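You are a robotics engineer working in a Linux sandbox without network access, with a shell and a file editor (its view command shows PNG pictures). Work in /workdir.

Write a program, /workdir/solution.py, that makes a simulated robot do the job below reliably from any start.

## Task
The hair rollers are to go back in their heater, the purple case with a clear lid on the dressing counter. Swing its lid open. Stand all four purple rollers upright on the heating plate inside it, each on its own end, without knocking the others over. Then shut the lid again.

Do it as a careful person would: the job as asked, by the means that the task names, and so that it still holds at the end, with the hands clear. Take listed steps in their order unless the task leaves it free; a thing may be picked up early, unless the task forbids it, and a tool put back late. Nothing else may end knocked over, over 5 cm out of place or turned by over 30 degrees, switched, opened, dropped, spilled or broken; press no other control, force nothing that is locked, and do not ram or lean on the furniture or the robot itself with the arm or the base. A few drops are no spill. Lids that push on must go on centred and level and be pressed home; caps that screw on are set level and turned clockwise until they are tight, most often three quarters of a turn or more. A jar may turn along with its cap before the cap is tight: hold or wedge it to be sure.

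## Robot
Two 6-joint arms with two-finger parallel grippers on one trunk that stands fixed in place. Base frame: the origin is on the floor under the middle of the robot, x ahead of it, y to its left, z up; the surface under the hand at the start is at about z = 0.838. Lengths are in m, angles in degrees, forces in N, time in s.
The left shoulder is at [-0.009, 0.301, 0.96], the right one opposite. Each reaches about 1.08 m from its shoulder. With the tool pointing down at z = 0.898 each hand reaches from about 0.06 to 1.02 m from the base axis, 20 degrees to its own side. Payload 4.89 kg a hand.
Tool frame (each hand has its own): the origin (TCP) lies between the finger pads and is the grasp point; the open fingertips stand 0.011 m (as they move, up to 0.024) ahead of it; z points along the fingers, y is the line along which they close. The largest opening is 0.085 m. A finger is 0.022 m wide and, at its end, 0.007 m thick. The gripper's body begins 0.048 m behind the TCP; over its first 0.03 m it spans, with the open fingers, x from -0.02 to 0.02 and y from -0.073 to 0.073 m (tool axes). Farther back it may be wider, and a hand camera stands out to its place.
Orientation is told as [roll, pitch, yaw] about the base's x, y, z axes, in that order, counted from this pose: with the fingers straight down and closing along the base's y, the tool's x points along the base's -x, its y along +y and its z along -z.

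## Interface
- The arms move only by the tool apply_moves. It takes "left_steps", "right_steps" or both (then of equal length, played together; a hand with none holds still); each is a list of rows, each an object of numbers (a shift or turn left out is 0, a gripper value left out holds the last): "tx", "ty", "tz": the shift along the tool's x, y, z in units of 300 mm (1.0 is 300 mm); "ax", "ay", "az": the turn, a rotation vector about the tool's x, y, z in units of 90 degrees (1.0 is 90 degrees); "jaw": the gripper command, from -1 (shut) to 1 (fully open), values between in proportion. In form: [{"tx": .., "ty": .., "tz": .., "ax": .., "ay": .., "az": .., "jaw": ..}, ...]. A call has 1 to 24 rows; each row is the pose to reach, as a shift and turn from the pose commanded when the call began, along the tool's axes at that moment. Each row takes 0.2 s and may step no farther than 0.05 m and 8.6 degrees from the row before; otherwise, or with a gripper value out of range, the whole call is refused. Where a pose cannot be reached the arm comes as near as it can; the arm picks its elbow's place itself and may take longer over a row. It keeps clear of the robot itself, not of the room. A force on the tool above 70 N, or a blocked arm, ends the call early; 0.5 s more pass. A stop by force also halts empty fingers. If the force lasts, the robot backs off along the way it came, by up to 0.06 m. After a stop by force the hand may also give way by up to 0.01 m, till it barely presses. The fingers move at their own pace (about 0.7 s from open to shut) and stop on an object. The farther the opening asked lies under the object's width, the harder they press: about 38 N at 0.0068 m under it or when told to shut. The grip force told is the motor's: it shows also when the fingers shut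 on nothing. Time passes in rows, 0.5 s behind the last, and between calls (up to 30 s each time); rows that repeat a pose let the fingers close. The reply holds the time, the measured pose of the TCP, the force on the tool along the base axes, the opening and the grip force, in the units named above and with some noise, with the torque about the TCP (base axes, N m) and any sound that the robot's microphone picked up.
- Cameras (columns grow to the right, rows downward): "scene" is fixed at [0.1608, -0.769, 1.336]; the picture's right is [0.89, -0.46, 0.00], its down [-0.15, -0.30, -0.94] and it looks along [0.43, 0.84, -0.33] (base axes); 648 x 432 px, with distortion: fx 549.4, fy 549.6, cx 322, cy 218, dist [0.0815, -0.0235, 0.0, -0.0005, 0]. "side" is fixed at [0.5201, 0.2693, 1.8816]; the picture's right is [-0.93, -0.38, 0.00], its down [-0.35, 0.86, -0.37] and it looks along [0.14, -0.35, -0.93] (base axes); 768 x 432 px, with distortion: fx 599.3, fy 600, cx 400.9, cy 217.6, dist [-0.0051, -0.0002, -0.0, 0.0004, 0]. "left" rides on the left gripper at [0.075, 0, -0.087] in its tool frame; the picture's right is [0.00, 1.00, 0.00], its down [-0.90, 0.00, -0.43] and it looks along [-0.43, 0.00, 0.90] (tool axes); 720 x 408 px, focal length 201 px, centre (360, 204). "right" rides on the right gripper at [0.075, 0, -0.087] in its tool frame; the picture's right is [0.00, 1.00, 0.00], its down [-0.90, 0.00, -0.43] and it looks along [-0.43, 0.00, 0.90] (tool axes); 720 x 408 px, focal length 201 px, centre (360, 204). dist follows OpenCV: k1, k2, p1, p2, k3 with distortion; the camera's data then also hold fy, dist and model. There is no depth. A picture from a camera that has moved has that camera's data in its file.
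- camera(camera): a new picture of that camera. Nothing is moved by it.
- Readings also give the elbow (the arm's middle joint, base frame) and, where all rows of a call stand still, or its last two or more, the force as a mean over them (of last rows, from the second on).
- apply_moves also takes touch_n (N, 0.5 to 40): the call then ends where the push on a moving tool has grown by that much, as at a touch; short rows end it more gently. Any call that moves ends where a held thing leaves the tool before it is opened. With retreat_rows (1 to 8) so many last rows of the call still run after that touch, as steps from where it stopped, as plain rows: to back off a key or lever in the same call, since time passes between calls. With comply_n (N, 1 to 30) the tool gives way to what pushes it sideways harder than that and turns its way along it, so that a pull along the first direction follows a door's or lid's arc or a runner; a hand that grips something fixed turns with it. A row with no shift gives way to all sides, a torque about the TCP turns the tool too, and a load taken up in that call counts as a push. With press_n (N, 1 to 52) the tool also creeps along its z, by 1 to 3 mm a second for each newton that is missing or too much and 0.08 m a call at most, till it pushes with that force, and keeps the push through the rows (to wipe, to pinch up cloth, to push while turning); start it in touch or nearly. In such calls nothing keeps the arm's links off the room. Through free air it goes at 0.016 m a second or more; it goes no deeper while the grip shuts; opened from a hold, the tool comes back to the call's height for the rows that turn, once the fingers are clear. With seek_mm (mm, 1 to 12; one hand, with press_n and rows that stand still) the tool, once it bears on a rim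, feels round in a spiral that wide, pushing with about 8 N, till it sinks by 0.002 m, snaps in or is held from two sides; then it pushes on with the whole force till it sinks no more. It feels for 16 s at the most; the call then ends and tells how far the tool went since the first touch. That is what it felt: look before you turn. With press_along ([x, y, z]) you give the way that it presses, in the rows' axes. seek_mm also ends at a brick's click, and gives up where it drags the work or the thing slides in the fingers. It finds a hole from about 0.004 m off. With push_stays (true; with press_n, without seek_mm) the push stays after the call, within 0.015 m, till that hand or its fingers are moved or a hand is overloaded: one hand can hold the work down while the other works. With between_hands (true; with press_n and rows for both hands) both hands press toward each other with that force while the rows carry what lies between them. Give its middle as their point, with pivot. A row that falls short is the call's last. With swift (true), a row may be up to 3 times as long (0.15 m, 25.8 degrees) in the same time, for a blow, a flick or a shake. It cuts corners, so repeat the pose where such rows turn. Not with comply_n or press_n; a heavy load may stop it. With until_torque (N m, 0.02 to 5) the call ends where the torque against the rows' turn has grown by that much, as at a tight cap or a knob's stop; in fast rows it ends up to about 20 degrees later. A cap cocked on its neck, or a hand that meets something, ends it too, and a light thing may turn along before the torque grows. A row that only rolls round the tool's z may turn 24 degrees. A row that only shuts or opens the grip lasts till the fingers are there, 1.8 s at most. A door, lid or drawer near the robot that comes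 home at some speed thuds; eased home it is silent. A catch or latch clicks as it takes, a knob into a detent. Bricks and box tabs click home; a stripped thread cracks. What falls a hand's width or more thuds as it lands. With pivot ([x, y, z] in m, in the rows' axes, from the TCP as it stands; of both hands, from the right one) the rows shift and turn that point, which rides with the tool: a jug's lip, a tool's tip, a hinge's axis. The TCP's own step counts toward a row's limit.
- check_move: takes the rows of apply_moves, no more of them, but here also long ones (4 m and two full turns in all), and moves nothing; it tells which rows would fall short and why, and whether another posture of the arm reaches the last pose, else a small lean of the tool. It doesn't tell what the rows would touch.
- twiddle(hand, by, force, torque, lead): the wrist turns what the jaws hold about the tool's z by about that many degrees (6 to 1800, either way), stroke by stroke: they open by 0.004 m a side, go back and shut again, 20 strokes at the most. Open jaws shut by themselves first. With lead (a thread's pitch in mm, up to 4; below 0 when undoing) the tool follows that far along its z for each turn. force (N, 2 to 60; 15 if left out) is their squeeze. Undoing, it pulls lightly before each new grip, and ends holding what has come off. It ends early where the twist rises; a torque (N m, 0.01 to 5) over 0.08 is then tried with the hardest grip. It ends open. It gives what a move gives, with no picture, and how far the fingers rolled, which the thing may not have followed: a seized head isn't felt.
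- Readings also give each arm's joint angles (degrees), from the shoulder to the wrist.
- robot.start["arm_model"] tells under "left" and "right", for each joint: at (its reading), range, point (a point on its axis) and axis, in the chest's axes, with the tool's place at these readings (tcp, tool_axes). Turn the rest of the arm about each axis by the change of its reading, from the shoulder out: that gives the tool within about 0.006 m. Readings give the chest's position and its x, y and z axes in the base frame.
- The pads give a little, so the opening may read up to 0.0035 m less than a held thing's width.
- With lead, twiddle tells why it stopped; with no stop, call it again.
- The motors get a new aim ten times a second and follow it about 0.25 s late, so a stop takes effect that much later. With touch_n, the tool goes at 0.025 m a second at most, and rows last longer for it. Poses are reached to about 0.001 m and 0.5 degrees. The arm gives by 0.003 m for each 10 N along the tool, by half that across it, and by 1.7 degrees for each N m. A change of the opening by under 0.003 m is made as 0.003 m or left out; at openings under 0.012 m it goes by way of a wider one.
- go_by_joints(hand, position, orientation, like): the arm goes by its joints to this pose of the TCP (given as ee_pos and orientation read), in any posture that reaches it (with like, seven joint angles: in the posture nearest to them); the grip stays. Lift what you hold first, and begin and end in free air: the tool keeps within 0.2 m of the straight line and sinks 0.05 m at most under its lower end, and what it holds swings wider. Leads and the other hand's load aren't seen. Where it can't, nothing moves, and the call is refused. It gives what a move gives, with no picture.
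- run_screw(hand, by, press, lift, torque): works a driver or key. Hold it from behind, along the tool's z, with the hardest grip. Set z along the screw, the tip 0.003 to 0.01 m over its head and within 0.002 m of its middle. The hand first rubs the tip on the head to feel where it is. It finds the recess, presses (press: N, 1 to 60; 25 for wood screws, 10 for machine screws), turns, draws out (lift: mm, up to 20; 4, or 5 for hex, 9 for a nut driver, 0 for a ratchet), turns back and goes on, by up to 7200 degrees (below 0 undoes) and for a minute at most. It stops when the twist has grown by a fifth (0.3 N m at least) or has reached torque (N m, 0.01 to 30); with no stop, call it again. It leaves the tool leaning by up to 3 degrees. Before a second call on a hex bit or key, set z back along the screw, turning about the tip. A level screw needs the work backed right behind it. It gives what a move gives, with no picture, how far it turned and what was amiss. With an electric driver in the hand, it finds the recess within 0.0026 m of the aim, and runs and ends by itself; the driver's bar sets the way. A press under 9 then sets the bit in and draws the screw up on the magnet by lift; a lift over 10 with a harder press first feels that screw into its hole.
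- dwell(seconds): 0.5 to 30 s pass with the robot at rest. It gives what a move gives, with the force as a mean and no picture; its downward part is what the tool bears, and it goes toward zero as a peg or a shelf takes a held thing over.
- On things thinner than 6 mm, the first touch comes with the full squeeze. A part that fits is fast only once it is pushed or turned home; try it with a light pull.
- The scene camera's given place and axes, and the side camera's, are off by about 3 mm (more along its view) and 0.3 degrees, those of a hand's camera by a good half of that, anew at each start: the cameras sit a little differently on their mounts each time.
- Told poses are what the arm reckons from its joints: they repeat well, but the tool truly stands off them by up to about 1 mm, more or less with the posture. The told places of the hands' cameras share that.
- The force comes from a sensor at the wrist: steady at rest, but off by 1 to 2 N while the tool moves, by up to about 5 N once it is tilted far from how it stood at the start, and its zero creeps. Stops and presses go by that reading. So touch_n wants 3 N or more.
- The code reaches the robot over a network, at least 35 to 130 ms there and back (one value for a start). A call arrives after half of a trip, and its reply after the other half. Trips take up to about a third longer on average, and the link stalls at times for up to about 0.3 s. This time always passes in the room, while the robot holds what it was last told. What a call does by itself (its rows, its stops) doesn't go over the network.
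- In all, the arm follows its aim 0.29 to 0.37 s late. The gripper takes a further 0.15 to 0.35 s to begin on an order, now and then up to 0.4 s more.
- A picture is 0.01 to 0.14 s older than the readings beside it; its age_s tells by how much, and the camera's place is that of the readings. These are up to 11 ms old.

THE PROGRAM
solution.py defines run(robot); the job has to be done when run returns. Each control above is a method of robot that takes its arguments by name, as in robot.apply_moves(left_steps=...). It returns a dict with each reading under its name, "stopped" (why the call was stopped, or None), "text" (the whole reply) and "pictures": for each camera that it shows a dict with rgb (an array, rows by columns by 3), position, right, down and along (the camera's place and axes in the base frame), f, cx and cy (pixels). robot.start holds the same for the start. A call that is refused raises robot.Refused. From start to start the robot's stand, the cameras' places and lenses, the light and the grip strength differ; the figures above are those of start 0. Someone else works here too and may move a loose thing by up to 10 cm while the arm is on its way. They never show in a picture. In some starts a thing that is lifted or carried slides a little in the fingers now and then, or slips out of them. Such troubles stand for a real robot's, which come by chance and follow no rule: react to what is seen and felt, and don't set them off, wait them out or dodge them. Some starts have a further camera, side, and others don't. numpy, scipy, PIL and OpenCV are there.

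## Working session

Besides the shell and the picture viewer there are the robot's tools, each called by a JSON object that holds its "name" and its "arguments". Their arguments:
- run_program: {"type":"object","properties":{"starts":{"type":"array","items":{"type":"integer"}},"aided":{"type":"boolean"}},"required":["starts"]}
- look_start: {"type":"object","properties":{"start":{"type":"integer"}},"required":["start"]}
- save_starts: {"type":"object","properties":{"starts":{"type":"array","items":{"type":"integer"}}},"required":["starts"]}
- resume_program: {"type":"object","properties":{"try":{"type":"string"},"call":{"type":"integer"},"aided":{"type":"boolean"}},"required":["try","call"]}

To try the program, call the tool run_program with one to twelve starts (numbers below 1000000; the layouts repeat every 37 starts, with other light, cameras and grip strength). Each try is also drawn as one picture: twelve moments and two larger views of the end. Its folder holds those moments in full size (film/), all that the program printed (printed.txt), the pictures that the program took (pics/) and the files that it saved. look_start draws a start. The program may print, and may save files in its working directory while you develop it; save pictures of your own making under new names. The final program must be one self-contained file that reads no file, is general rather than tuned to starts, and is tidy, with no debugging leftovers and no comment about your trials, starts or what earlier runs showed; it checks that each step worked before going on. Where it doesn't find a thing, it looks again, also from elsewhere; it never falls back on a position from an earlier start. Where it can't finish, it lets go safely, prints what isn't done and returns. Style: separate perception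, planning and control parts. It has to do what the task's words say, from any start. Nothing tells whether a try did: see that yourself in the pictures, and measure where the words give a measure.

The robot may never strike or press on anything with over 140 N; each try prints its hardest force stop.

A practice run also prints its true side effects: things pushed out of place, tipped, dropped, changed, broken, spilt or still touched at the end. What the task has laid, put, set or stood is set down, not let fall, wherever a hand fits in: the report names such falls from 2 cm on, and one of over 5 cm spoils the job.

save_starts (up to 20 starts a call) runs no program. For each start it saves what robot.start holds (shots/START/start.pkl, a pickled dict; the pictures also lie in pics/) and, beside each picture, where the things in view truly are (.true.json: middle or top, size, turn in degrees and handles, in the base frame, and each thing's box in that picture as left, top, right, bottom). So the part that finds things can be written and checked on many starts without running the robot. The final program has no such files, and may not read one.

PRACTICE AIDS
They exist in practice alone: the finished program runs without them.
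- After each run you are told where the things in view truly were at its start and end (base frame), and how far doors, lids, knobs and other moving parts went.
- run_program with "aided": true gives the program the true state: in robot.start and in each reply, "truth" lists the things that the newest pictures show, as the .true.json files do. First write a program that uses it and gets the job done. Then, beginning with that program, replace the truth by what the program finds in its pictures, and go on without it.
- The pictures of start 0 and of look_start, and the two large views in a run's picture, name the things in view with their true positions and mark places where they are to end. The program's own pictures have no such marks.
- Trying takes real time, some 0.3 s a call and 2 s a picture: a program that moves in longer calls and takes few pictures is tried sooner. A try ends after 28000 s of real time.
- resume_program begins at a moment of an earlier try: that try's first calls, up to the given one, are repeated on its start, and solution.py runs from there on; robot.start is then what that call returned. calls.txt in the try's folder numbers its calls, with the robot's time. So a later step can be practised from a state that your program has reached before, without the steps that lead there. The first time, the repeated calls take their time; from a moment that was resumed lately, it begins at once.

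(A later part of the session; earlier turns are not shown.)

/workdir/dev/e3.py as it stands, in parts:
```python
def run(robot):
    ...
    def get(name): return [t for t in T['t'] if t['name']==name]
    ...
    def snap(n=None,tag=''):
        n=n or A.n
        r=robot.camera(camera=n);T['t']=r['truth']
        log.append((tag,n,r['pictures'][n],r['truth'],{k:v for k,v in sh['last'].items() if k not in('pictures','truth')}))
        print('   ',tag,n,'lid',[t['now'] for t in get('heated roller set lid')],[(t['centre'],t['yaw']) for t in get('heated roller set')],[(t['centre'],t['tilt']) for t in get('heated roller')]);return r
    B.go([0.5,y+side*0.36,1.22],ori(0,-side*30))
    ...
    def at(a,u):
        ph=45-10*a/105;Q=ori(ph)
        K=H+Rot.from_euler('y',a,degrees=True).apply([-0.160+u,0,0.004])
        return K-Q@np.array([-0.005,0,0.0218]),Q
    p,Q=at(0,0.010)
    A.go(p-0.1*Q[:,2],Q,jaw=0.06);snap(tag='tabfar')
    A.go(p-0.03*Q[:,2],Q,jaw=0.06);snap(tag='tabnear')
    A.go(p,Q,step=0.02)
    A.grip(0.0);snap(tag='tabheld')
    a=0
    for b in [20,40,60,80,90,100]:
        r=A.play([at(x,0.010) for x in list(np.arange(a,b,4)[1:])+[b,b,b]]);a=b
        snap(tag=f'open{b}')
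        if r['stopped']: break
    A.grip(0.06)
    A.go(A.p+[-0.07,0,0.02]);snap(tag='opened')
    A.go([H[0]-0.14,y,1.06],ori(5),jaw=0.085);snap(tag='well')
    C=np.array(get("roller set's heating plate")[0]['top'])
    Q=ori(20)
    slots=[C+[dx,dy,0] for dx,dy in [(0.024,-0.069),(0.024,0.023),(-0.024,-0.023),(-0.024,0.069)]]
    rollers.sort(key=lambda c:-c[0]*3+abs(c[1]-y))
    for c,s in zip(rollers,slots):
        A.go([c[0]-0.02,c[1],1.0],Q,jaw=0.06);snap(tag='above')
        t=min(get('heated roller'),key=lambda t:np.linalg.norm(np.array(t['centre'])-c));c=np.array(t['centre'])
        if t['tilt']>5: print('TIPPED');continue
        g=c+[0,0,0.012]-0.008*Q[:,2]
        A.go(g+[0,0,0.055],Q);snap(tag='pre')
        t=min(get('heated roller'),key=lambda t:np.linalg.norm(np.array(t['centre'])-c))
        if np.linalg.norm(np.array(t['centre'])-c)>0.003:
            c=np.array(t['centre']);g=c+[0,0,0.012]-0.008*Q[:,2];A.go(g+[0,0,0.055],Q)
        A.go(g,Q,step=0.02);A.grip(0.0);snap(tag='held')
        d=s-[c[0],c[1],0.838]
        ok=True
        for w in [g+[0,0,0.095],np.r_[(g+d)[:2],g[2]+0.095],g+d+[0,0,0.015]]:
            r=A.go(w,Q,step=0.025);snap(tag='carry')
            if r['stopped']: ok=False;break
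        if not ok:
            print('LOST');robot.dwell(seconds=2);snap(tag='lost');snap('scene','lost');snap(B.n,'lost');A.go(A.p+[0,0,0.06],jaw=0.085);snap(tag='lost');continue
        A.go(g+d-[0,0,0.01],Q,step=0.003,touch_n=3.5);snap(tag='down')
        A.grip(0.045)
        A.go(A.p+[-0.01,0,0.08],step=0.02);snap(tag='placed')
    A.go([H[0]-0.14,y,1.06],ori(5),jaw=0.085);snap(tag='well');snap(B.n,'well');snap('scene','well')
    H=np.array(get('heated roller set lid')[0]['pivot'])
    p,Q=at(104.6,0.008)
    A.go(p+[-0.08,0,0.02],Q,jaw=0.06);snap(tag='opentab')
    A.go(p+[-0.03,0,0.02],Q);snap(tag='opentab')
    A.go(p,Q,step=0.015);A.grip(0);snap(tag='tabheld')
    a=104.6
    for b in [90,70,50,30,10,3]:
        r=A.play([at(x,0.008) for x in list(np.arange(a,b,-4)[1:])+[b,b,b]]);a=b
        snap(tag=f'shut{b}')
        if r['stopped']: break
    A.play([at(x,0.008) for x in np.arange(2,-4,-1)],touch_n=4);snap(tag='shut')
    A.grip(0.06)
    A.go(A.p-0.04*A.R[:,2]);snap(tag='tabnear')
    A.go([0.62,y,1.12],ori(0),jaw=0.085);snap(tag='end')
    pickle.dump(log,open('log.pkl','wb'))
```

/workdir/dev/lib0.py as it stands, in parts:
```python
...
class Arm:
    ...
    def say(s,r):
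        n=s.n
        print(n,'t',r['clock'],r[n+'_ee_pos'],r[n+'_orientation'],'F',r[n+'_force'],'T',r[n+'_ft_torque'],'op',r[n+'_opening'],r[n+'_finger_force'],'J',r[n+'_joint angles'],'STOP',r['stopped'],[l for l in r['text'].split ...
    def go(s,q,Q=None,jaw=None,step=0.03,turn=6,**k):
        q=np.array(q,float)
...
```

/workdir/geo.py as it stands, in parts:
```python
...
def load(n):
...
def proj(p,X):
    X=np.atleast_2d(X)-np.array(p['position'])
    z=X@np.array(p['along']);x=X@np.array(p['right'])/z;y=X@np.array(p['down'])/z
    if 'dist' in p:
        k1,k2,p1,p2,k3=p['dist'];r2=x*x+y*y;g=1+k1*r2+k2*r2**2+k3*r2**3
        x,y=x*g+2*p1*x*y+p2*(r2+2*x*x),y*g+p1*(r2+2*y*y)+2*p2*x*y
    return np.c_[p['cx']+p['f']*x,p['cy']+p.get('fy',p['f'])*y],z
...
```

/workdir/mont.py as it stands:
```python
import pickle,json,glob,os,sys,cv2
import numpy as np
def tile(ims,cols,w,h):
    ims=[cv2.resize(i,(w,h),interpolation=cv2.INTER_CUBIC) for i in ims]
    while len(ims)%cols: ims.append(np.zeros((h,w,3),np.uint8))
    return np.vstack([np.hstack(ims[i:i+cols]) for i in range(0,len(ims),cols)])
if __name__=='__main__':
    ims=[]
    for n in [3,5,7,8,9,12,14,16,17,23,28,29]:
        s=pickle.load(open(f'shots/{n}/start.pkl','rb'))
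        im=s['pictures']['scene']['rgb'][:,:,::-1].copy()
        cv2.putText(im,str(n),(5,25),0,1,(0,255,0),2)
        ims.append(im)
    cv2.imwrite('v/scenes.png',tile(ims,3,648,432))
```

```bash
cd /workdir; cat > t4.py <<'E'
import pickle,sys,numpy as np
from scipy.spatial.transform import Rotation as Rot
R0=np.diag([-1.,1.,-1.])
for d in sys.argv[1:]:
    log=pickle.load(open(d+'/log.pkl','rb'));print(d)
    for tag,n,p,tr,r in log:
        if not (tag.startswith(('open','shut','tabheld'))) : continue
        lid=[t for t in tr if t['name']=='heated roller set lid']
        if not lid: print(tag,'no lid');continue
        lid=lid[0];H=np.array(lid['pivot']);a=lid['now']
        R=Rot.from_euler('xyz',r[n+'_orientation'],degrees=True).as_matrix()@R0;t=np.array(r[n+'_ee_pos'])
        Lr=Rot.from_euler('y',a,degrees=True)
        def uw(x): v=Lr.inv().apply(t+R@np.array(x)-H);return np.round([(v[0]+0.160)*1e3,(v[2]-0.004)*1e3],1)
        print(f'{tag:8s}',a,'H',H[[0,2]],'corner',uw([-0.011,0,0.0223]),'Q',uw([-0.005,0,0.0218]),'F',r[n+'_force'],r[n+'_opening'])
E
python3 t4.py runs/005_start1 runs/005_start3; grep -c LOST runs/005*/printed.txt
```

```text
runs/005_start1
tabheld  0.0 H [0.922 0.914] corner [14.   3.6] Q [ 9.5 -0.3] F [-1.4, -2.7, 0.8] 0.04
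open20   19.7 H [0.922 0.914] corner [12.8  5.5] Q [9.6 0.4] F [-1.6, -2.5, 0.0] 0.04
open40   39.4 H [0.922 0.914] corner [10.8  7.2] Q [9.3 1.3] F [-2.6, 0.1, 1.8] 0.04
open60   59.2 H [0.922 0.914] corner [8.9 8. ] Q [9.3 2. ] F [-1.1, -2.3, 3.1] 0.04
open80   78.9 H [0.922 0.914] corner [6.7 7.9] Q [8.9 2.3] F [-0.3, 1.0, 3.6] 0.04
open90   89.0 H [0.922 0.914] corner [5.5 7.8] Q [8.5 2.6] F [-0.6, 0.3, 5.8] 0.04
open100  98.8 H [0.922 0.914] corner [4.5 7.5] Q [8.4 2.8] F [-0.5, 2.7, 5.4] 0.04
opened   98.8 H [0.922 0.914] corner [ -1.7 -64.4] Q [  2.1 -69.1] F [0.3, -1.5, 0.4] 0.0605
opentab  98.9 H [0.922 0.914] corner [ -2.4 -62.8] Q [  1.4 -67.5] F [-0.2, -1.0, 0.2] 0.0605
opentab  98.9 H [0.922 0.914] corner [-10.6 -13.3] Q [ -6.8 -18. ] F [-0.1, -1.2, 0.5] 0.0605
tabheld  100.0 H [0.922 0.914] corner [ 2.1 15.6] Q [ 6. 11.] F [2.8, -2.2, 4.0] 0.04
shut90   85.4 H [0.922 0.914] corner [ 5.8 17.8] Q [ 8.6 12.5] F [0.8, 0.1, 1.7] 0.04
shut70   65.8 H [0.921 0.915] corner [10.8 17.6] Q [11.8 11.7] F [3.3, -3.0, -3.1] 0.04
shut50   47.8 H [0.913 0.914] corner [15.7 18.4] Q [15.1 12.5] F [3.1, -3.2, -1.5] 0.04
shut30   29.5 H [0.909 0.914] corner [18.8 17.1] Q [16.6 11.5] F [-0.3, -1.7, 7.3] 0.04
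shut10   7.8 H [0.913 0.914] corner [18.9 15. ] Q [14.8 10.6] F [-4.7, -1.8, 5.8] 0.04
shut3    0.3 H [0.914 0.914] corner [18.8 14. ] Q [14.3 10. ] F [-3.5, -1.1, 4.6] 0.04
shut     0.3 H [0.914 0.914] corner [19.2 13.9] Q [14.7 10. ] F [-2.5, -1.9, 2.2] 0.04
runs/005_start3
tabheld  -0.0 H [0.872 0.914] corner [14.4  3.4] Q [ 9.8 -0.5] F [-1.0, -0.5, -1.9] 0.04
open20   19.9 H [0.872 0.914] corner [12.8  5.6] Q [9.6 0.5] F [-0.9, -0.6, -3.2] 0.04
open40   39.4 H [0.872 0.914] corner [11.2  7. ] Q [9.7 1.1] F [-0.4, 0.3, -2.6] 0.04
open60   59.2 H [0.872 0.914] corner [9.  7.8] Q [9.4 1.8] F [-1.0, -1.0, -1.4] 0.04
open80   78.9 H [0.872 0.914] corner [6.8 8. ] Q [9.1 2.5] F [-0.9, 1.5, 0.7] 0.04
open90   89.0 H [0.872 0.914] corner [5.6 7.6] Q [8.7 2.4] F [-0.5, -1.0, 1.3] 0.04
open100  98.7 H [0.872 0.914] corner [4.6 7.2] Q [8.5 2.6] F [-0.7, 1.0, 2.6] 0.04
opened   98.7 H [0.872 0.914] corner [ -2.3 -63.8] Q [  1.6 -68.5] F [-0.9, -0.1, -0.7] 0.0605
opentab  98.8 H [0.872 0.914] corner [ -2.1 -61.7] Q [  1.6 -66.4] F [-0.7, -0.1, -1.5] 0.0605
opentab  98.8 H [0.872 0.914] corner [ -9.1 -12.3] Q [ -5.4 -17. ] F [-0.2, -0.4, -1.2] 0.0605
tabheld  99.9 H [0.872 0.914] corner [ 2.6 16.8] Q [ 6.5 12.2] F [0.5, -0.3, 3.3] 0.04
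shut90   84.6 H [0.872 0.914] corner [ 6.9 19.3] Q [ 9.6 13.9] F [0.3, -0.9, -1.2] 0.04
shut70   65.5 H [0.871 0.916] corner [11.9 18. ] Q [12.9 12. ] F [2.7, 0.2, -5.0] 0.04
shut50   48.2 H [0.86  0.914] corner [17.  19.9] Q [16.4 13.9] F [1.7, -3.1, -2.5] 0.04
shut30   28.5 H [0.858 0.914] corner [18.5 19.9] Q [16.1 14.3] F [-6.7, -2.8, 6.6] 0.04
shut10   6.4 H [0.865 0.914] corner [17.5 18. ] Q [13.4 13.6] F [-5.2, -0.6, 3.1] 0.04
shut3    -0.0 H [0.866 0.914] corner [17.4 17.1] Q [12.8 13.2] F [-4.8, -1.2, 6.8] 0.0396
shut     0.0 H [0.866 0.914] corner [17.3 17.1] Q [12.8 13.2] F [-3.3, -0.6, -1.1] 0.0396
runs/005_start1/printed.txt:0
runs/005_start2/printed.txt:0
runs/005_start3/printed.txt:0
runs/005_start4/printed.txt:0
```

```bash
cd /workdir; cat > showlog.py <<'E'
import pickle,sys,cv2,numpy as np
from mont import tile
log=pickle.load(open(sys.argv[1]+'/log.pkl','rb'))
idx=eval(sys.argv[2]);ims=[]
for i in idx:
    im=log[i][2]['rgb'][:,:,::-1].copy();cv2.putText(im,f'{i} {log[i][0]} {log[i][1]}',(5,20),0,0.6,(0,255,0),2);ims.append(im)
cv2.imwrite('v/c.png',tile(ims,3,648,367))
print([(i,l[0]) for i,l in enumerate(log)])
E
python3 showlog.py runs/005_start2 '[0,1,2,3,4,12,13,14,15,16,18,19,20,21,43,45,46,47,49,50,61]'
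```

```text
Traceback (most recent call last):
  File "/workdir/showlog.py", line 6, in <module>
    im=log[i][2]['rgb'][:,:,::-1].copy();cv2.putText(im,f'{i} {log[i][0]} {log[i][1]}',(5,20),0,0.6,(0,255,0),2);ims.append(im)
       ~~~^^^
IndexError: list index out of range
```

View /workdir/v/c.png

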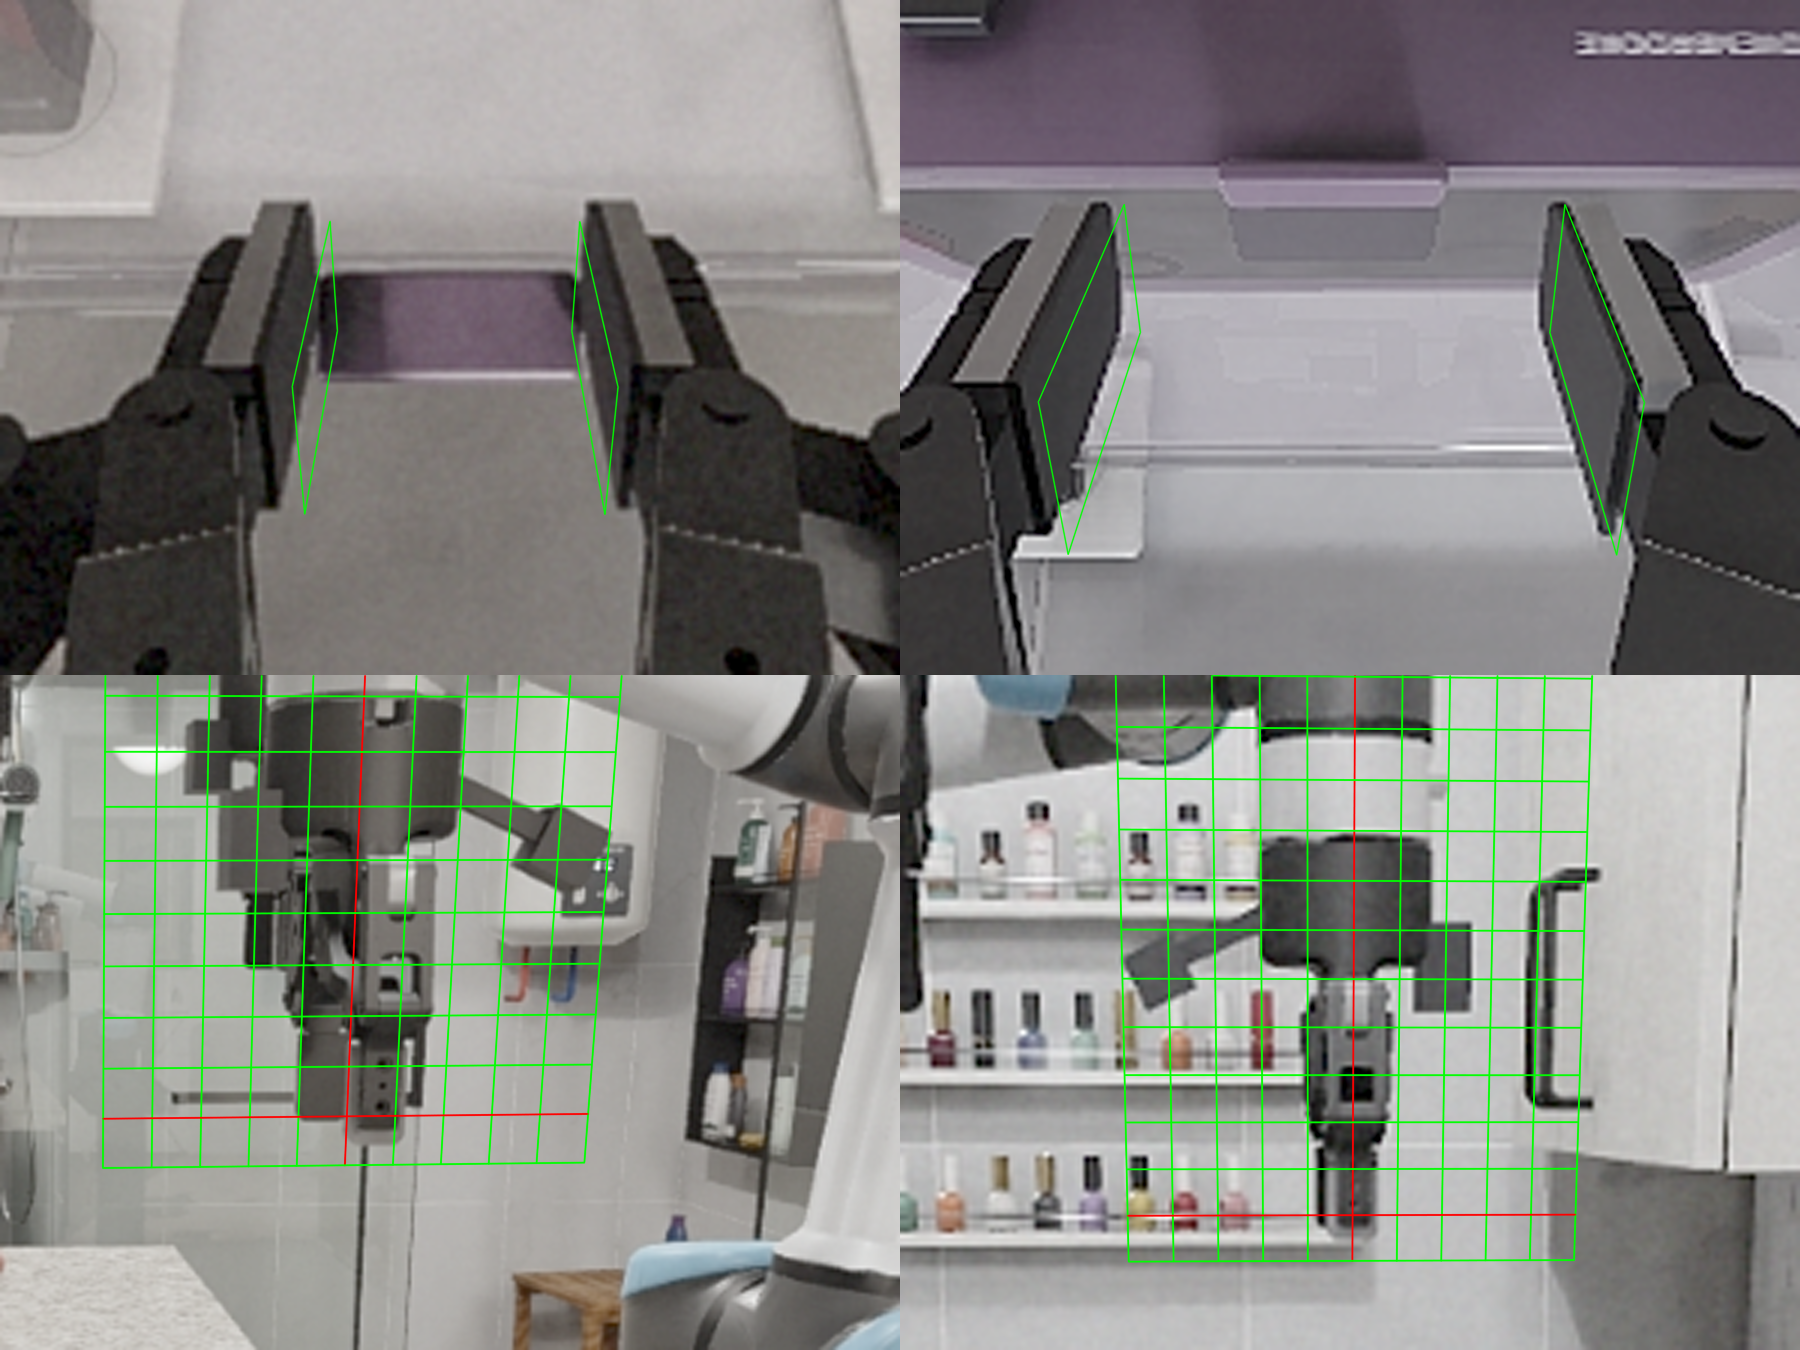

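```bash
cd /workdir; sed -i '$d' showlog.py; python3 showlog.py runs/005_start2 '[0,1,2,3,4,12,13,14,15,16,18,19,20,21,43,45,46,47,49,50,-1]'
```

```text
(no output)
```

View /workdir/v/c.png

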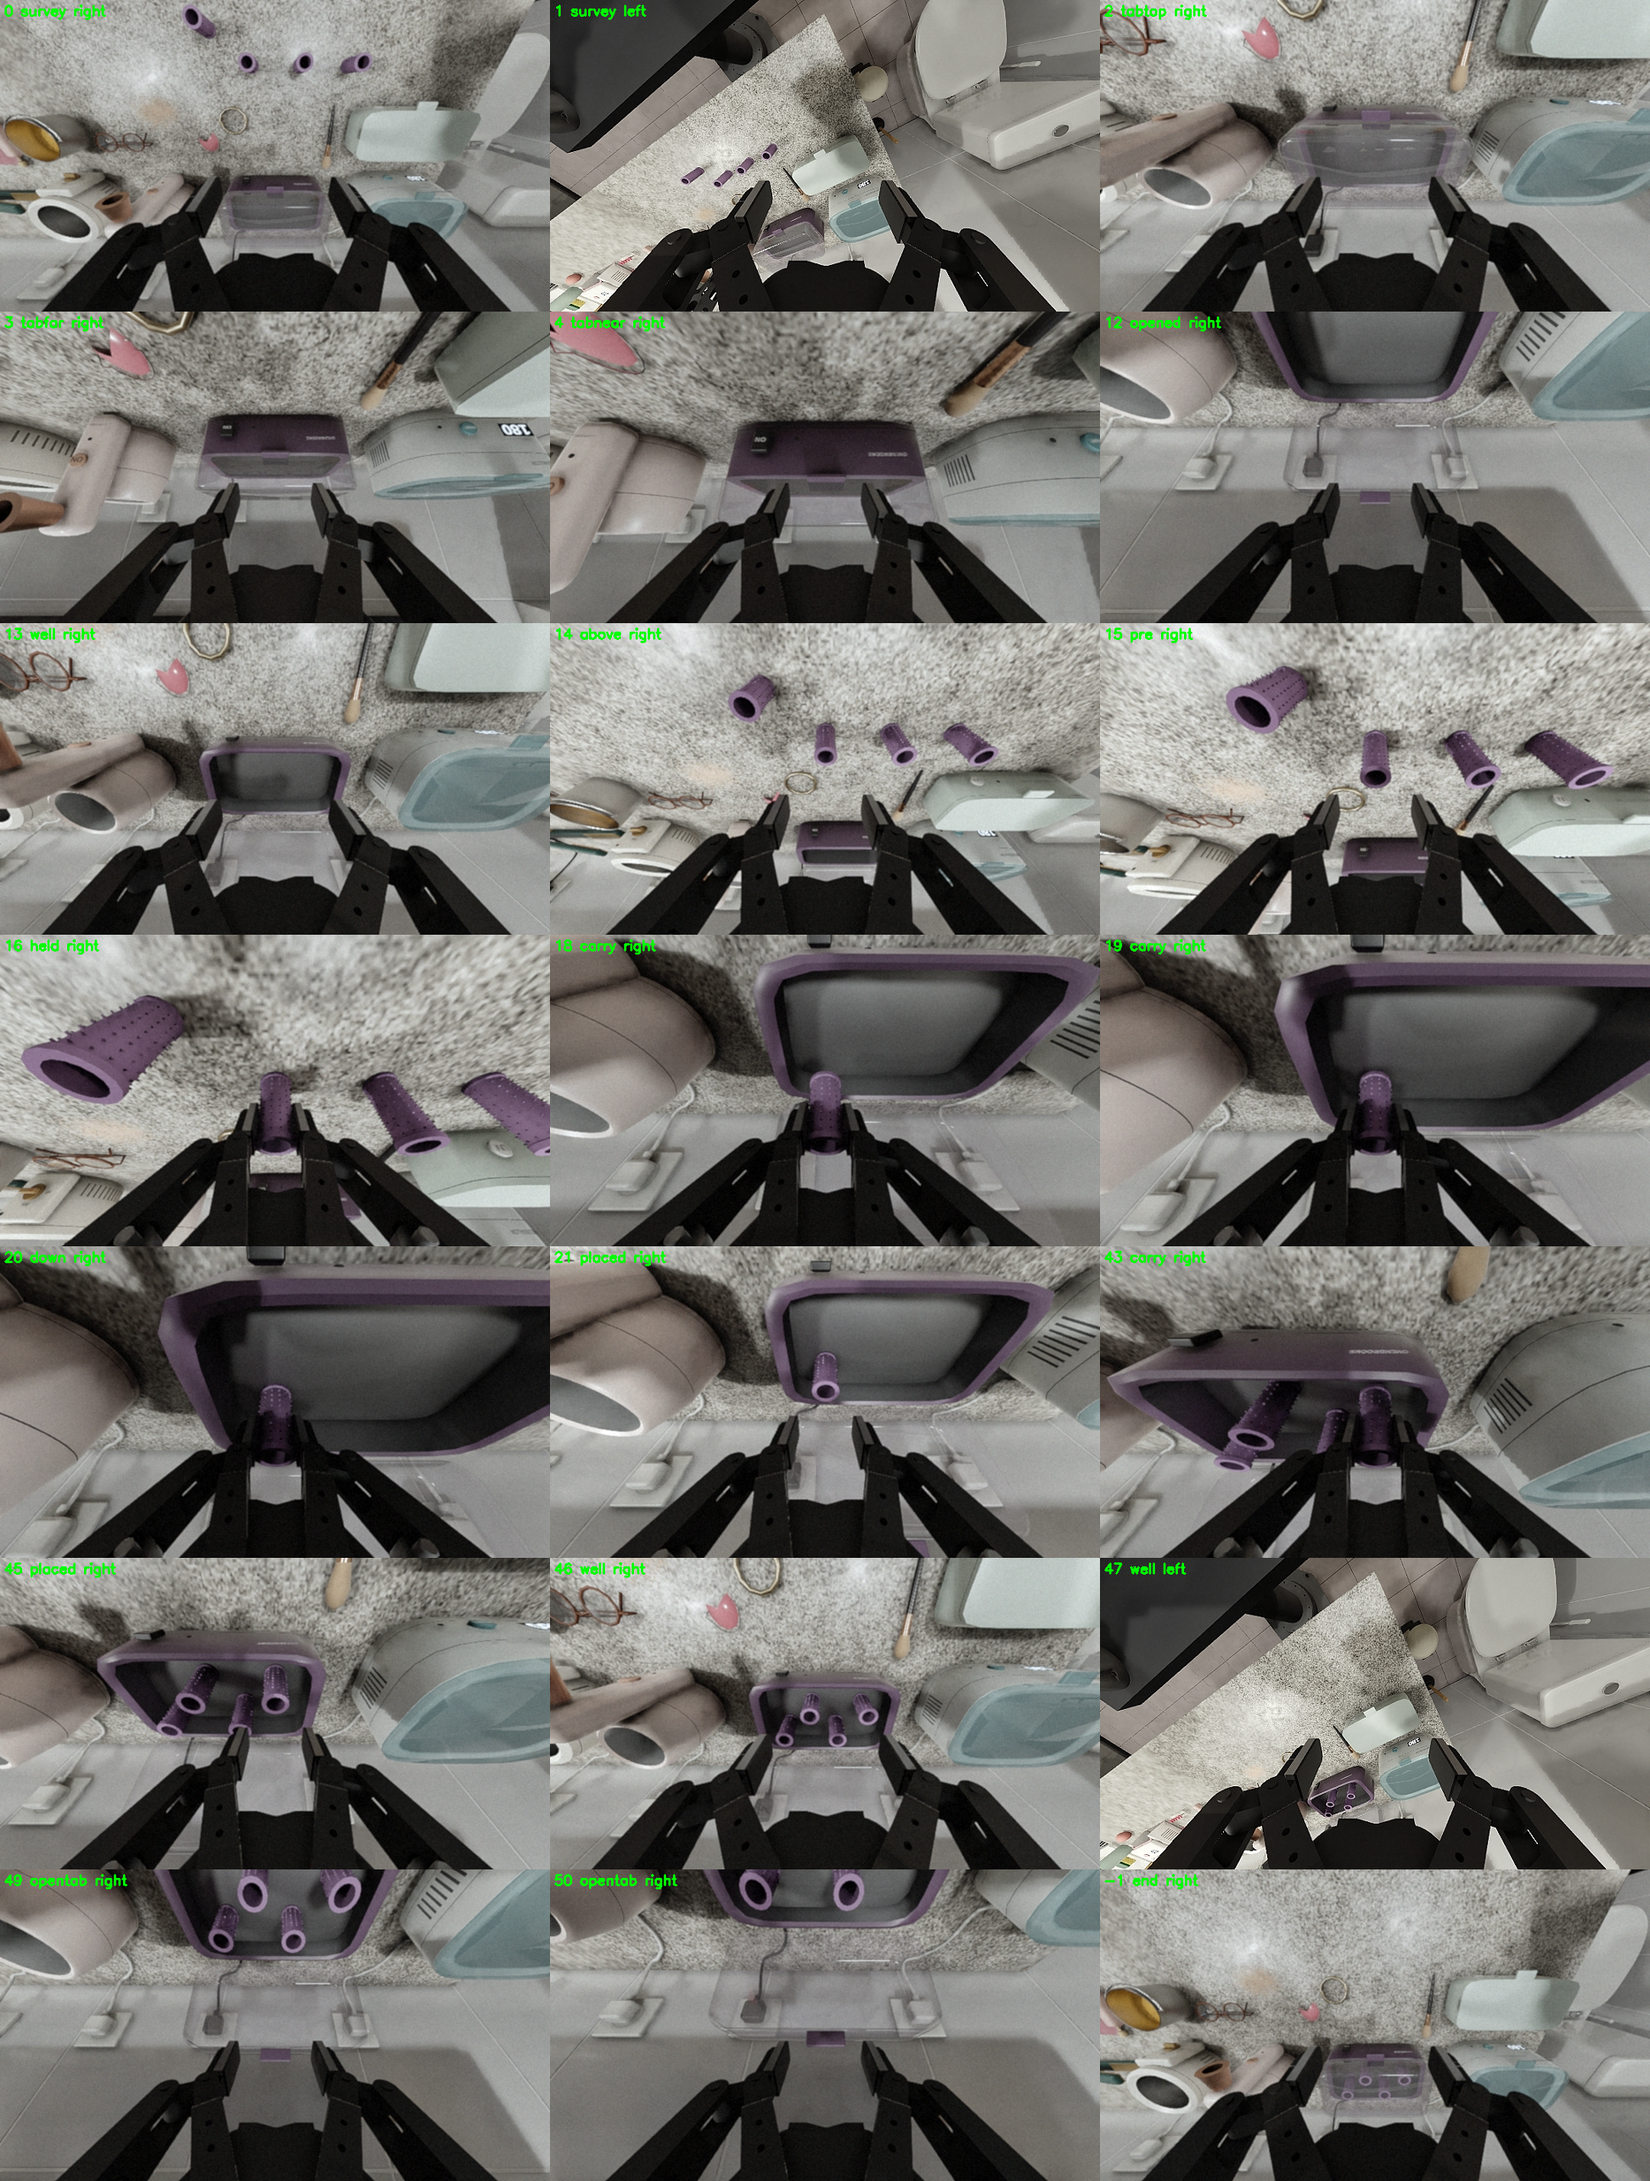

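```bash
cd /workdir; cat > t5.py <<'E'
from geo import *
from mont import tile
def purple(rgb):
    im=cv2.GaussianBlur(rgb.astype(np.float32),(0,0),0.8)
    lum=im.mean(2);ok=(lum>70)&(im.max(2)<245)
    gain=np.median(lum[ok][:,None]/np.maximum(im[ok],1),axis=0)
    im=im*gain;r,g,b=im.transpose(2,0,1)
    d=im.mean(2)+20
    return ((r+b)/2-g)/d,(r-b)/d,gain,im.mean(2)
ims=[]
items=[]
for d,idx in [(1,[2,4,46]),(3,[0,16,46]),(4,[3,20,-1])]:
    log=pickle.load(open(f'runs/005_start{d}/log.pkl','rb'));items+=[log[i][2] for i in idx]
items+=[load(n)['pictures'][c] for n,c in [(29,'scene'),(8,'scene'),(7,'scene'),(11,'left'),(17,'right'),(29,'right')]]
for p in items:
    m,h,g,l=purple(p['rgb']);print(np.round(g,2),end=' ')
    a=cv2.applyColorMap(np.clip(m/0.4*255,0,255).astype(np.uint8),cv2.COLORMAP_TURBO)
    ims.append(a)
cv2.imwrite('v/c.png',tile(ims,3,600,340))
# statistics
for n in range(0,37,2):
    s=load(n)
    for c in ('right',):
        p=s['pictures'][c];m,h,g,l=purple(p['rgb'])
        def at(X):
            uv=np.round(proj(p,X)[0]).astype(int);uv=np.clip(uv,0,[719,407]);return np.round([np.median(m[uv[:,1],uv[:,0]]),np.median(h[uv[:,1],uv[:,0]])],2),int(np.median(l[uv[:,1],uv[:,0]]))
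        print(n,np.round(g,2),'roller',at(s['rollers']-[0,0,0.01]),'case',at(s['off']+np.array([[0.78,y,0.88] for y in(-0.1,-0.05,-0.02)])),'ret',at(s['off']+np.array([[0.695,-0.236,0.848]])),'noise',np.round(m[100:150,200:300].std(),3),np.round(m[380:,330:390].std(),3),np.round(m[380:,330:390].mean(),3),int(l[380:,330:390].mean()))
E
python3 t5.py
```

```text
[0.99 1.01 1.  ] [0.98 1.01 1.01] [0.99 1.01 1.  ] [0.97 1.   1.03] [0.96 1.   1.04] [0.97 1.   1.03] [0.98 1.   1.02] [0.98 1.01 1.01] [0.99 1.   1.01] [1.   1.01 0.99] [0.93 1.   1.08] [1.07 0.99 0.95] [0.9  1.01 1.1 ] [0.99 1.   1.01] [1.02 1.   0.98] 0 [0.99 1.01 1.  ] roller (array([ 0.19, -0.09], dtype=float32), 83) case (array([ 0.16, -0.02], dtype=float32), 47) ret (array([0.17, 0.22], dtype=float32), 131) noise 0.002 0.013 0.005 11
2 [0.98 0.99 1.03] roller (array([ 0.2 , -0.06], dtype=float32), 95) case (array([0.16, 0.02], dtype=float32), 51) ret (array([0.16, 0.22], dtype=float32), 144) noise 0.004 0.025 0.001 13
4 [0.98 1.   1.02] roller (array([ 0.18, -0.07], dtype=float32), 98) case (array([0.14, 0.05], dtype=float32), 51) ret (array([0.18, 0.25], dtype=float32), 140) noise 0.003 0.024 0.014 10
6 [0.93 1.01 1.06] roller (array([ 0.19, -0.07], dtype=float32), 90) case (array([0.15, 0.04], dtype=float32), 51) ret (array([0.18, 0.24], dtype=float32), 142) noise 0.002 0.012 0.011 12
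8 [0.95 0.99 1.07] roller (array([ 0.2 , -0.04], dtype=float32), 106) case (array([0.15, 0.09], dtype=float32), 47) ret (array([0.18, 0.26], dtype=float32), 141) noise 0.004 0.025 -0.003 14
10 [0.99 1.   1.01] roller (array([ 0.24, -0.09], dtype=float32), 89) case (array([0.01, 0.  ], dtype=float32), 24) ret (array([0.19, 0.27], dtype=float32), 147) noise 0.002 0.016 0.01 14
12 [0.96 0.99 1.05] roller (array([ 0.19, -0.05], dtype=float32), 94) case (array([0.15, 0.03], dtype=float32), 47) ret (array([0.14, 0.2 ], dtype=float32), 131) noise 0.003 0.013 0.0 12
14 [0.97 1.   1.03] roller (array([ 0.22, -0.06], dtype=float32), 99) case (array([0.17, 0.03], dtype=float32), 57) ret (array([0.14, 0.21], dtype=float32), 153) noise 0.016 0.014 0.013 15
16 [0.97 1.01 1.03] roller (array([ 0.2 , -0.05], dtype=float32), 99) case (array([0.02, 0.02], dtype=float32), 60) ret (array([0.18, 0.24], dtype=float32), 153) noise 0.002 0.013 0.01 15
18 [0.93 1.   1.09] roller (array([ 0.22, -0.01], dtype=float32), 52) case (array([0.01, 0.09], dtype=float32), 27) ret (array([0.18, 0.23], dtype=float32), 145) noise 0.002 0.016 0.0 11
20 [0.93 1.   1.09] roller (array([ 0.21, -0.06], dtype=float32), 91) case (array([0.14, 0.06], dtype=float32), 44) ret (array([0.15, 0.22], dtype=float32), 132) noise 0.01 0.013 0.006 15
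22 [0.97 1.01 1.02] roller (array([ 0.22, -0.06], dtype=float32), 84) case (array([0.16, 0.03], dtype=float32), 51) ret (array([0.17, 0.22], dtype=float32), 150) noise 0.016 0.011 0.011 15
24 [0.96 1.01 1.04] roller (array([ 0.22, -0.07], dtype=float32), 96) case (array([0.16, 0.03], dtype=float32), 51) ret (array([0.16, 0.22], dtype=float32), 144) noise 0.002 0.013 0.013 11
26 [0.95 1.02 1.04] roller (array([ 0.2 , -0.05], dtype=float32), 107) case (array([0.03, 0.12], dtype=float32), 27) ret (array([0.16, 0.22], dtype=float32), 138) noise 0.001 0.01 0.022 13
28 [0.97 1.   1.04] roller (array([ 0.21, -0.04], dtype=float32), 99) case (array([0.15, 0.04], dtype=float32), 56) ret (array([0.15, 0.21], dtype=float32), 164) noise 0.003 0.01 0.004 17
30 [0.97 1.01 1.02] roller (array([ 0.2 , -0.06], dtype=float32), 98) case (array([0.18, 0.03], dtype=float32), 60) ret (array([0.15, 0.21], dtype=float32), 156) noise 0.003 0.015 0.011 18
32 [0.93 1.01 1.07] roller (array([ 0.19, -0.06], dtype=float32), 104) case (array([0.16, 0.05], dtype=float32), 47) ret (array([0.15, 0.2 ], dtype=float32), 140) noise 0.002 0.016 0.012 14
34 [0.95 0.99 1.07] roller (array([ 0.22, -0.06], dtype=float32), 93) case (array([0.09, 0.05], dtype=float32), 59) ret (array([0.21, 0.3 ], dtype=float32), 149) noise 0.003 0.012 -0.007 12
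36 [0.95 1.01 1.05] roller (array([ 0.23, -0.05], dtype=float32), 90) case (array([0.12, 0.07], dtype=float32), 51) ret (array([0.23, 0.31], dtype=float32), 138) noise 0.002 0.014 0.009 11
```

View /workdir/v/c.png

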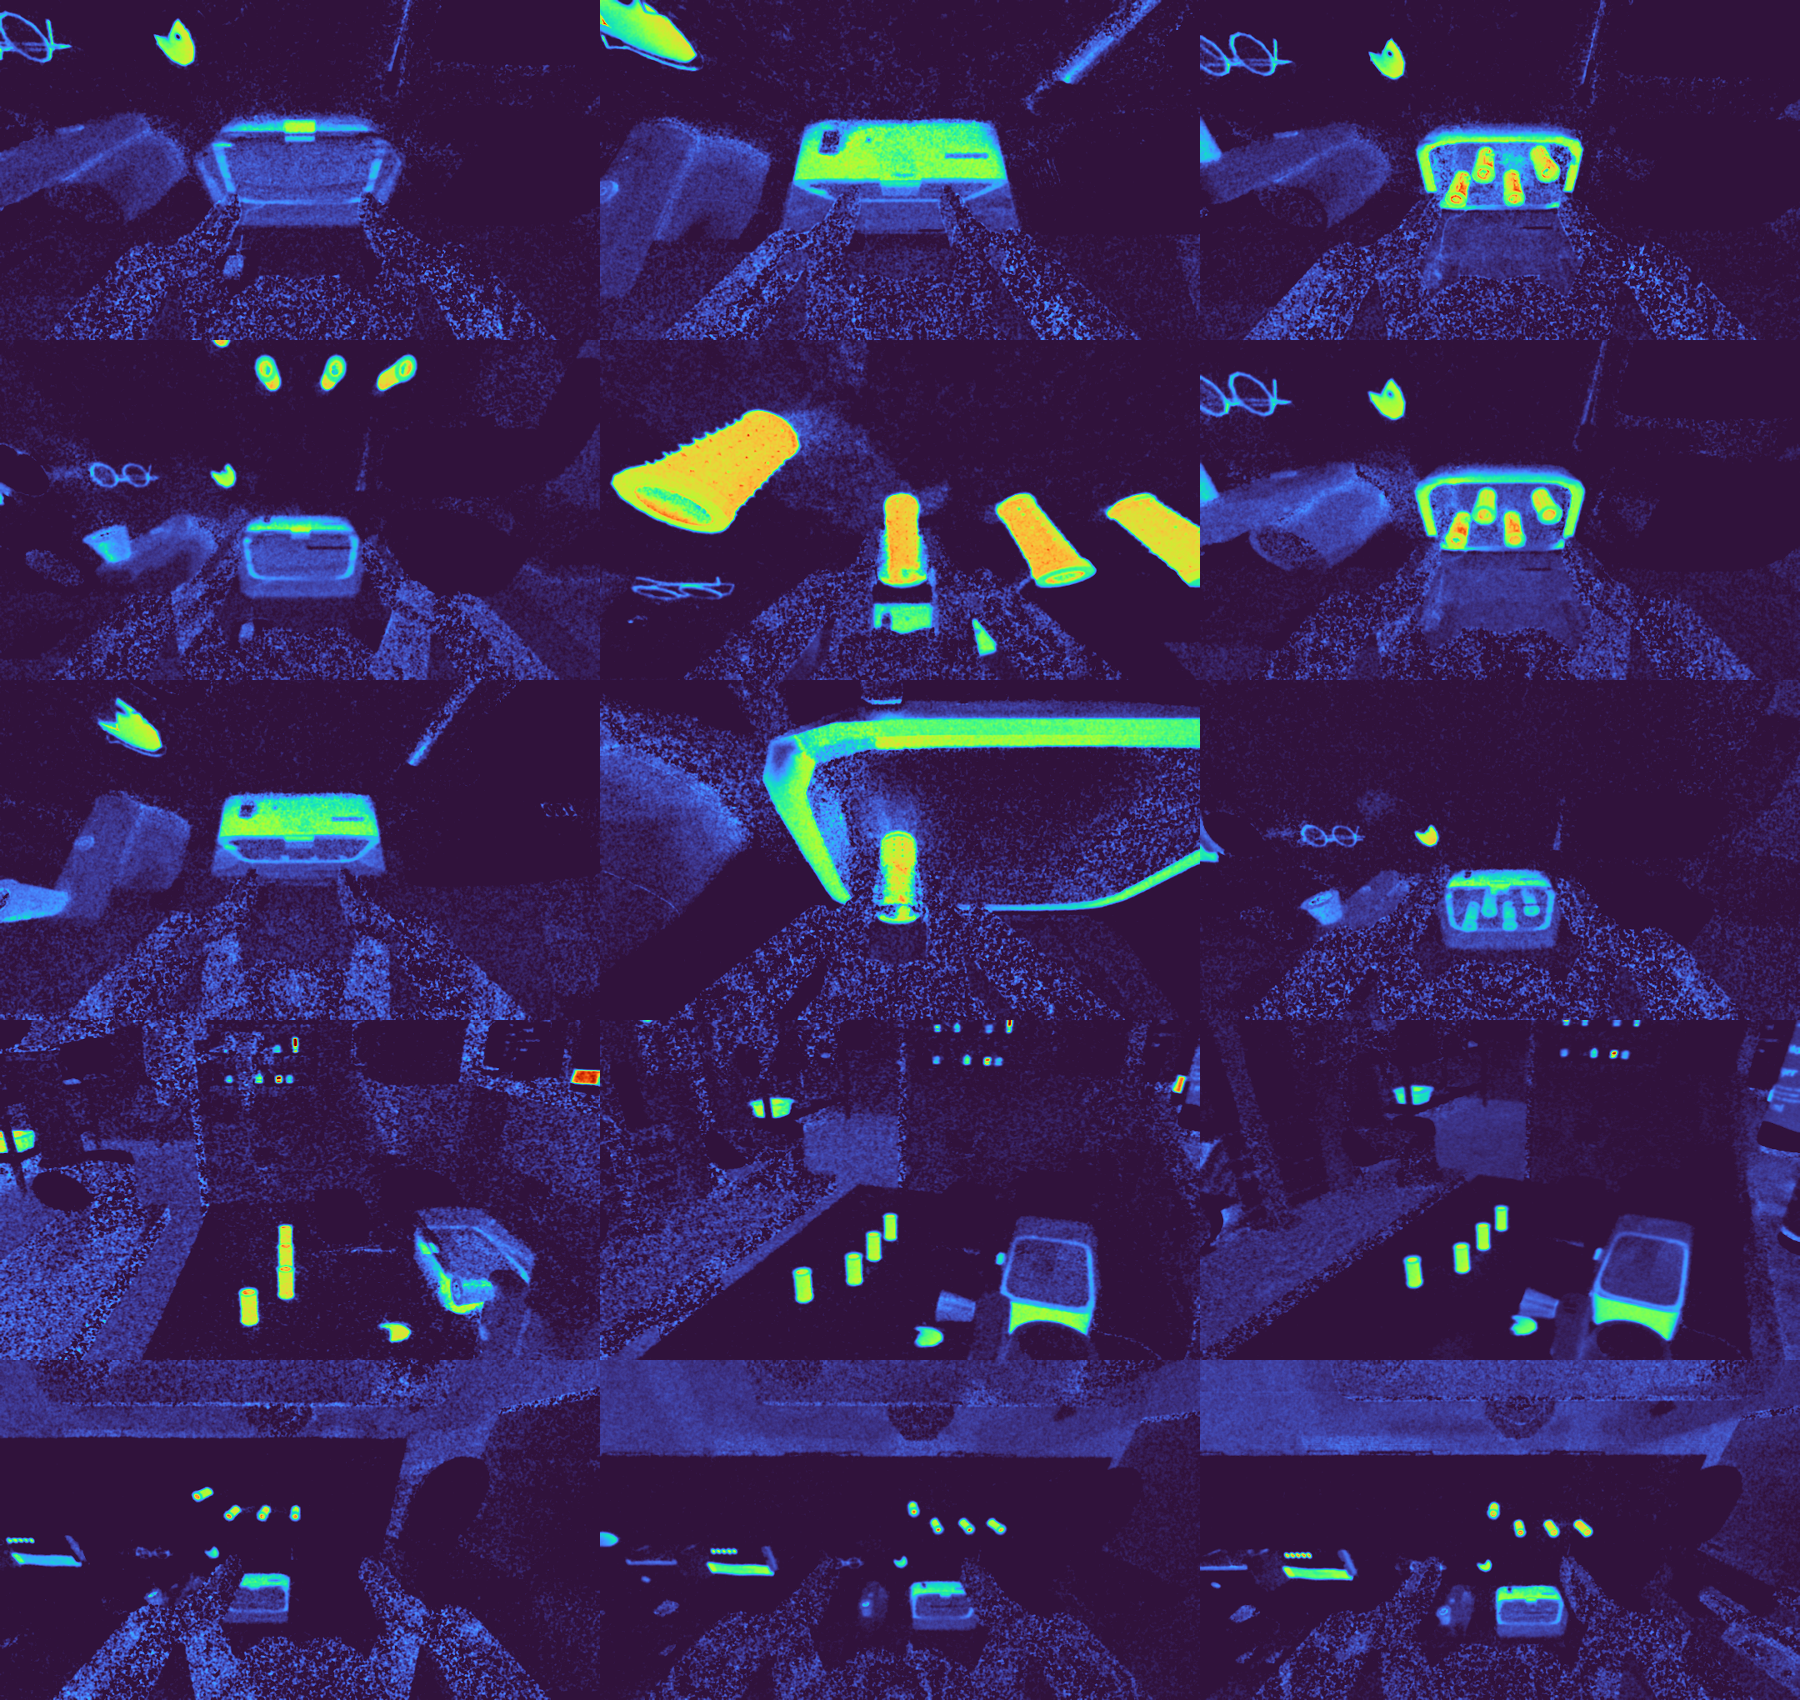

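```bash
cd /workdir; python3 - <<'E'
s=open('dev/lib0.py').read()
s=s.replace("        print(n,'t',","        s.sh.setdefault('f',open('trace.txt','w') if 'f' not in s.sh else None)\n        print(n,'t',").replace("else '')\n","else '',file=s.sh['f'],flush=True)\n")
open('dev/lib0.py','w').write(s)
s=open('dev/e3.py').read()
s=s.replace("for t in get('heated roller')]);return r","for t in get('heated roller')],file=sh['f'],flush=True);return r")
s=s.replace("""        K=H+Rot.from_euler('y',a,degrees=True).apply([-0.160+u,0,0.004])""","""        K=H+Rot.from_euler('y',a,degrees=True).apply([-0.160+u-0.001*(a/100)**2,0,0.004+0.0025*a/100])""")
s=s.replace("""    for b in [20,40,60,80,90,100]:""","""    for b in [50,100]:""")
s=s.replace("""    p,Q=at(104.6,0.008)""","""    a=get('heated roller set lid')[0]['now'];print('lid',a);p,Q=at(a,0.010)""").replace("    a=104.6\n","").replace("0.008) for x","0.010) for x").replace("[90,70,50,30,10,3]","[50,3]")
s=s.replace("""    A.go(p+[-0.03,0,0.02],Q);snap(tag='opentab')\n""","")
s=s.replace("""        if t['tilt']>5""","""        if np.linalg.norm(c-c0)>0.003: print('MOVED above',c0,c,t['tilt'])
        if t['tilt']>5""").replace("""    for c,s in zip(rollers,slots):
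""","""    for c,s in zip(rollers,slots):
        c0=c
""").replace("""            c=np.array(t['centre']);g=""","""            print('MOVED pre',c,t['centre']);c=np.array(t['centre']);g=""")
s=s.replace("""            if r['stopped']: ok=False;break""","""            t=min(get('heated roller'),key=lambda t:np.linalg.norm(np.array(t['centre'])-A.p));e=np.array(t['centre'])-np.array(r[A.n+'_ee_pos'])-(c-g)
            if np.linalg.norm(e)>0.002 or t['tilt']>1: print('SLID',len(log),np.round(e,3),t['tilt'],r[A.n+'_opening'],r[A.n+'_ee_pos'],r['stopped'])
            if r['stopped']: ok=False;break""")
s=s.replace("print('LOST');robot.dwell(seconds=2);snap(tag='lost');","robot.dwell(seconds=2);snap(tag='lost');print('LOST',[(t['centre'],t['tilt']) for t in get('heated roller')]);")
open('dev/e3.py','w').write(s)
E
cat dev/lib0.py dev/e3.py > solution.py; python3 -m py_compile solution.py
```

```text
(no output)
```

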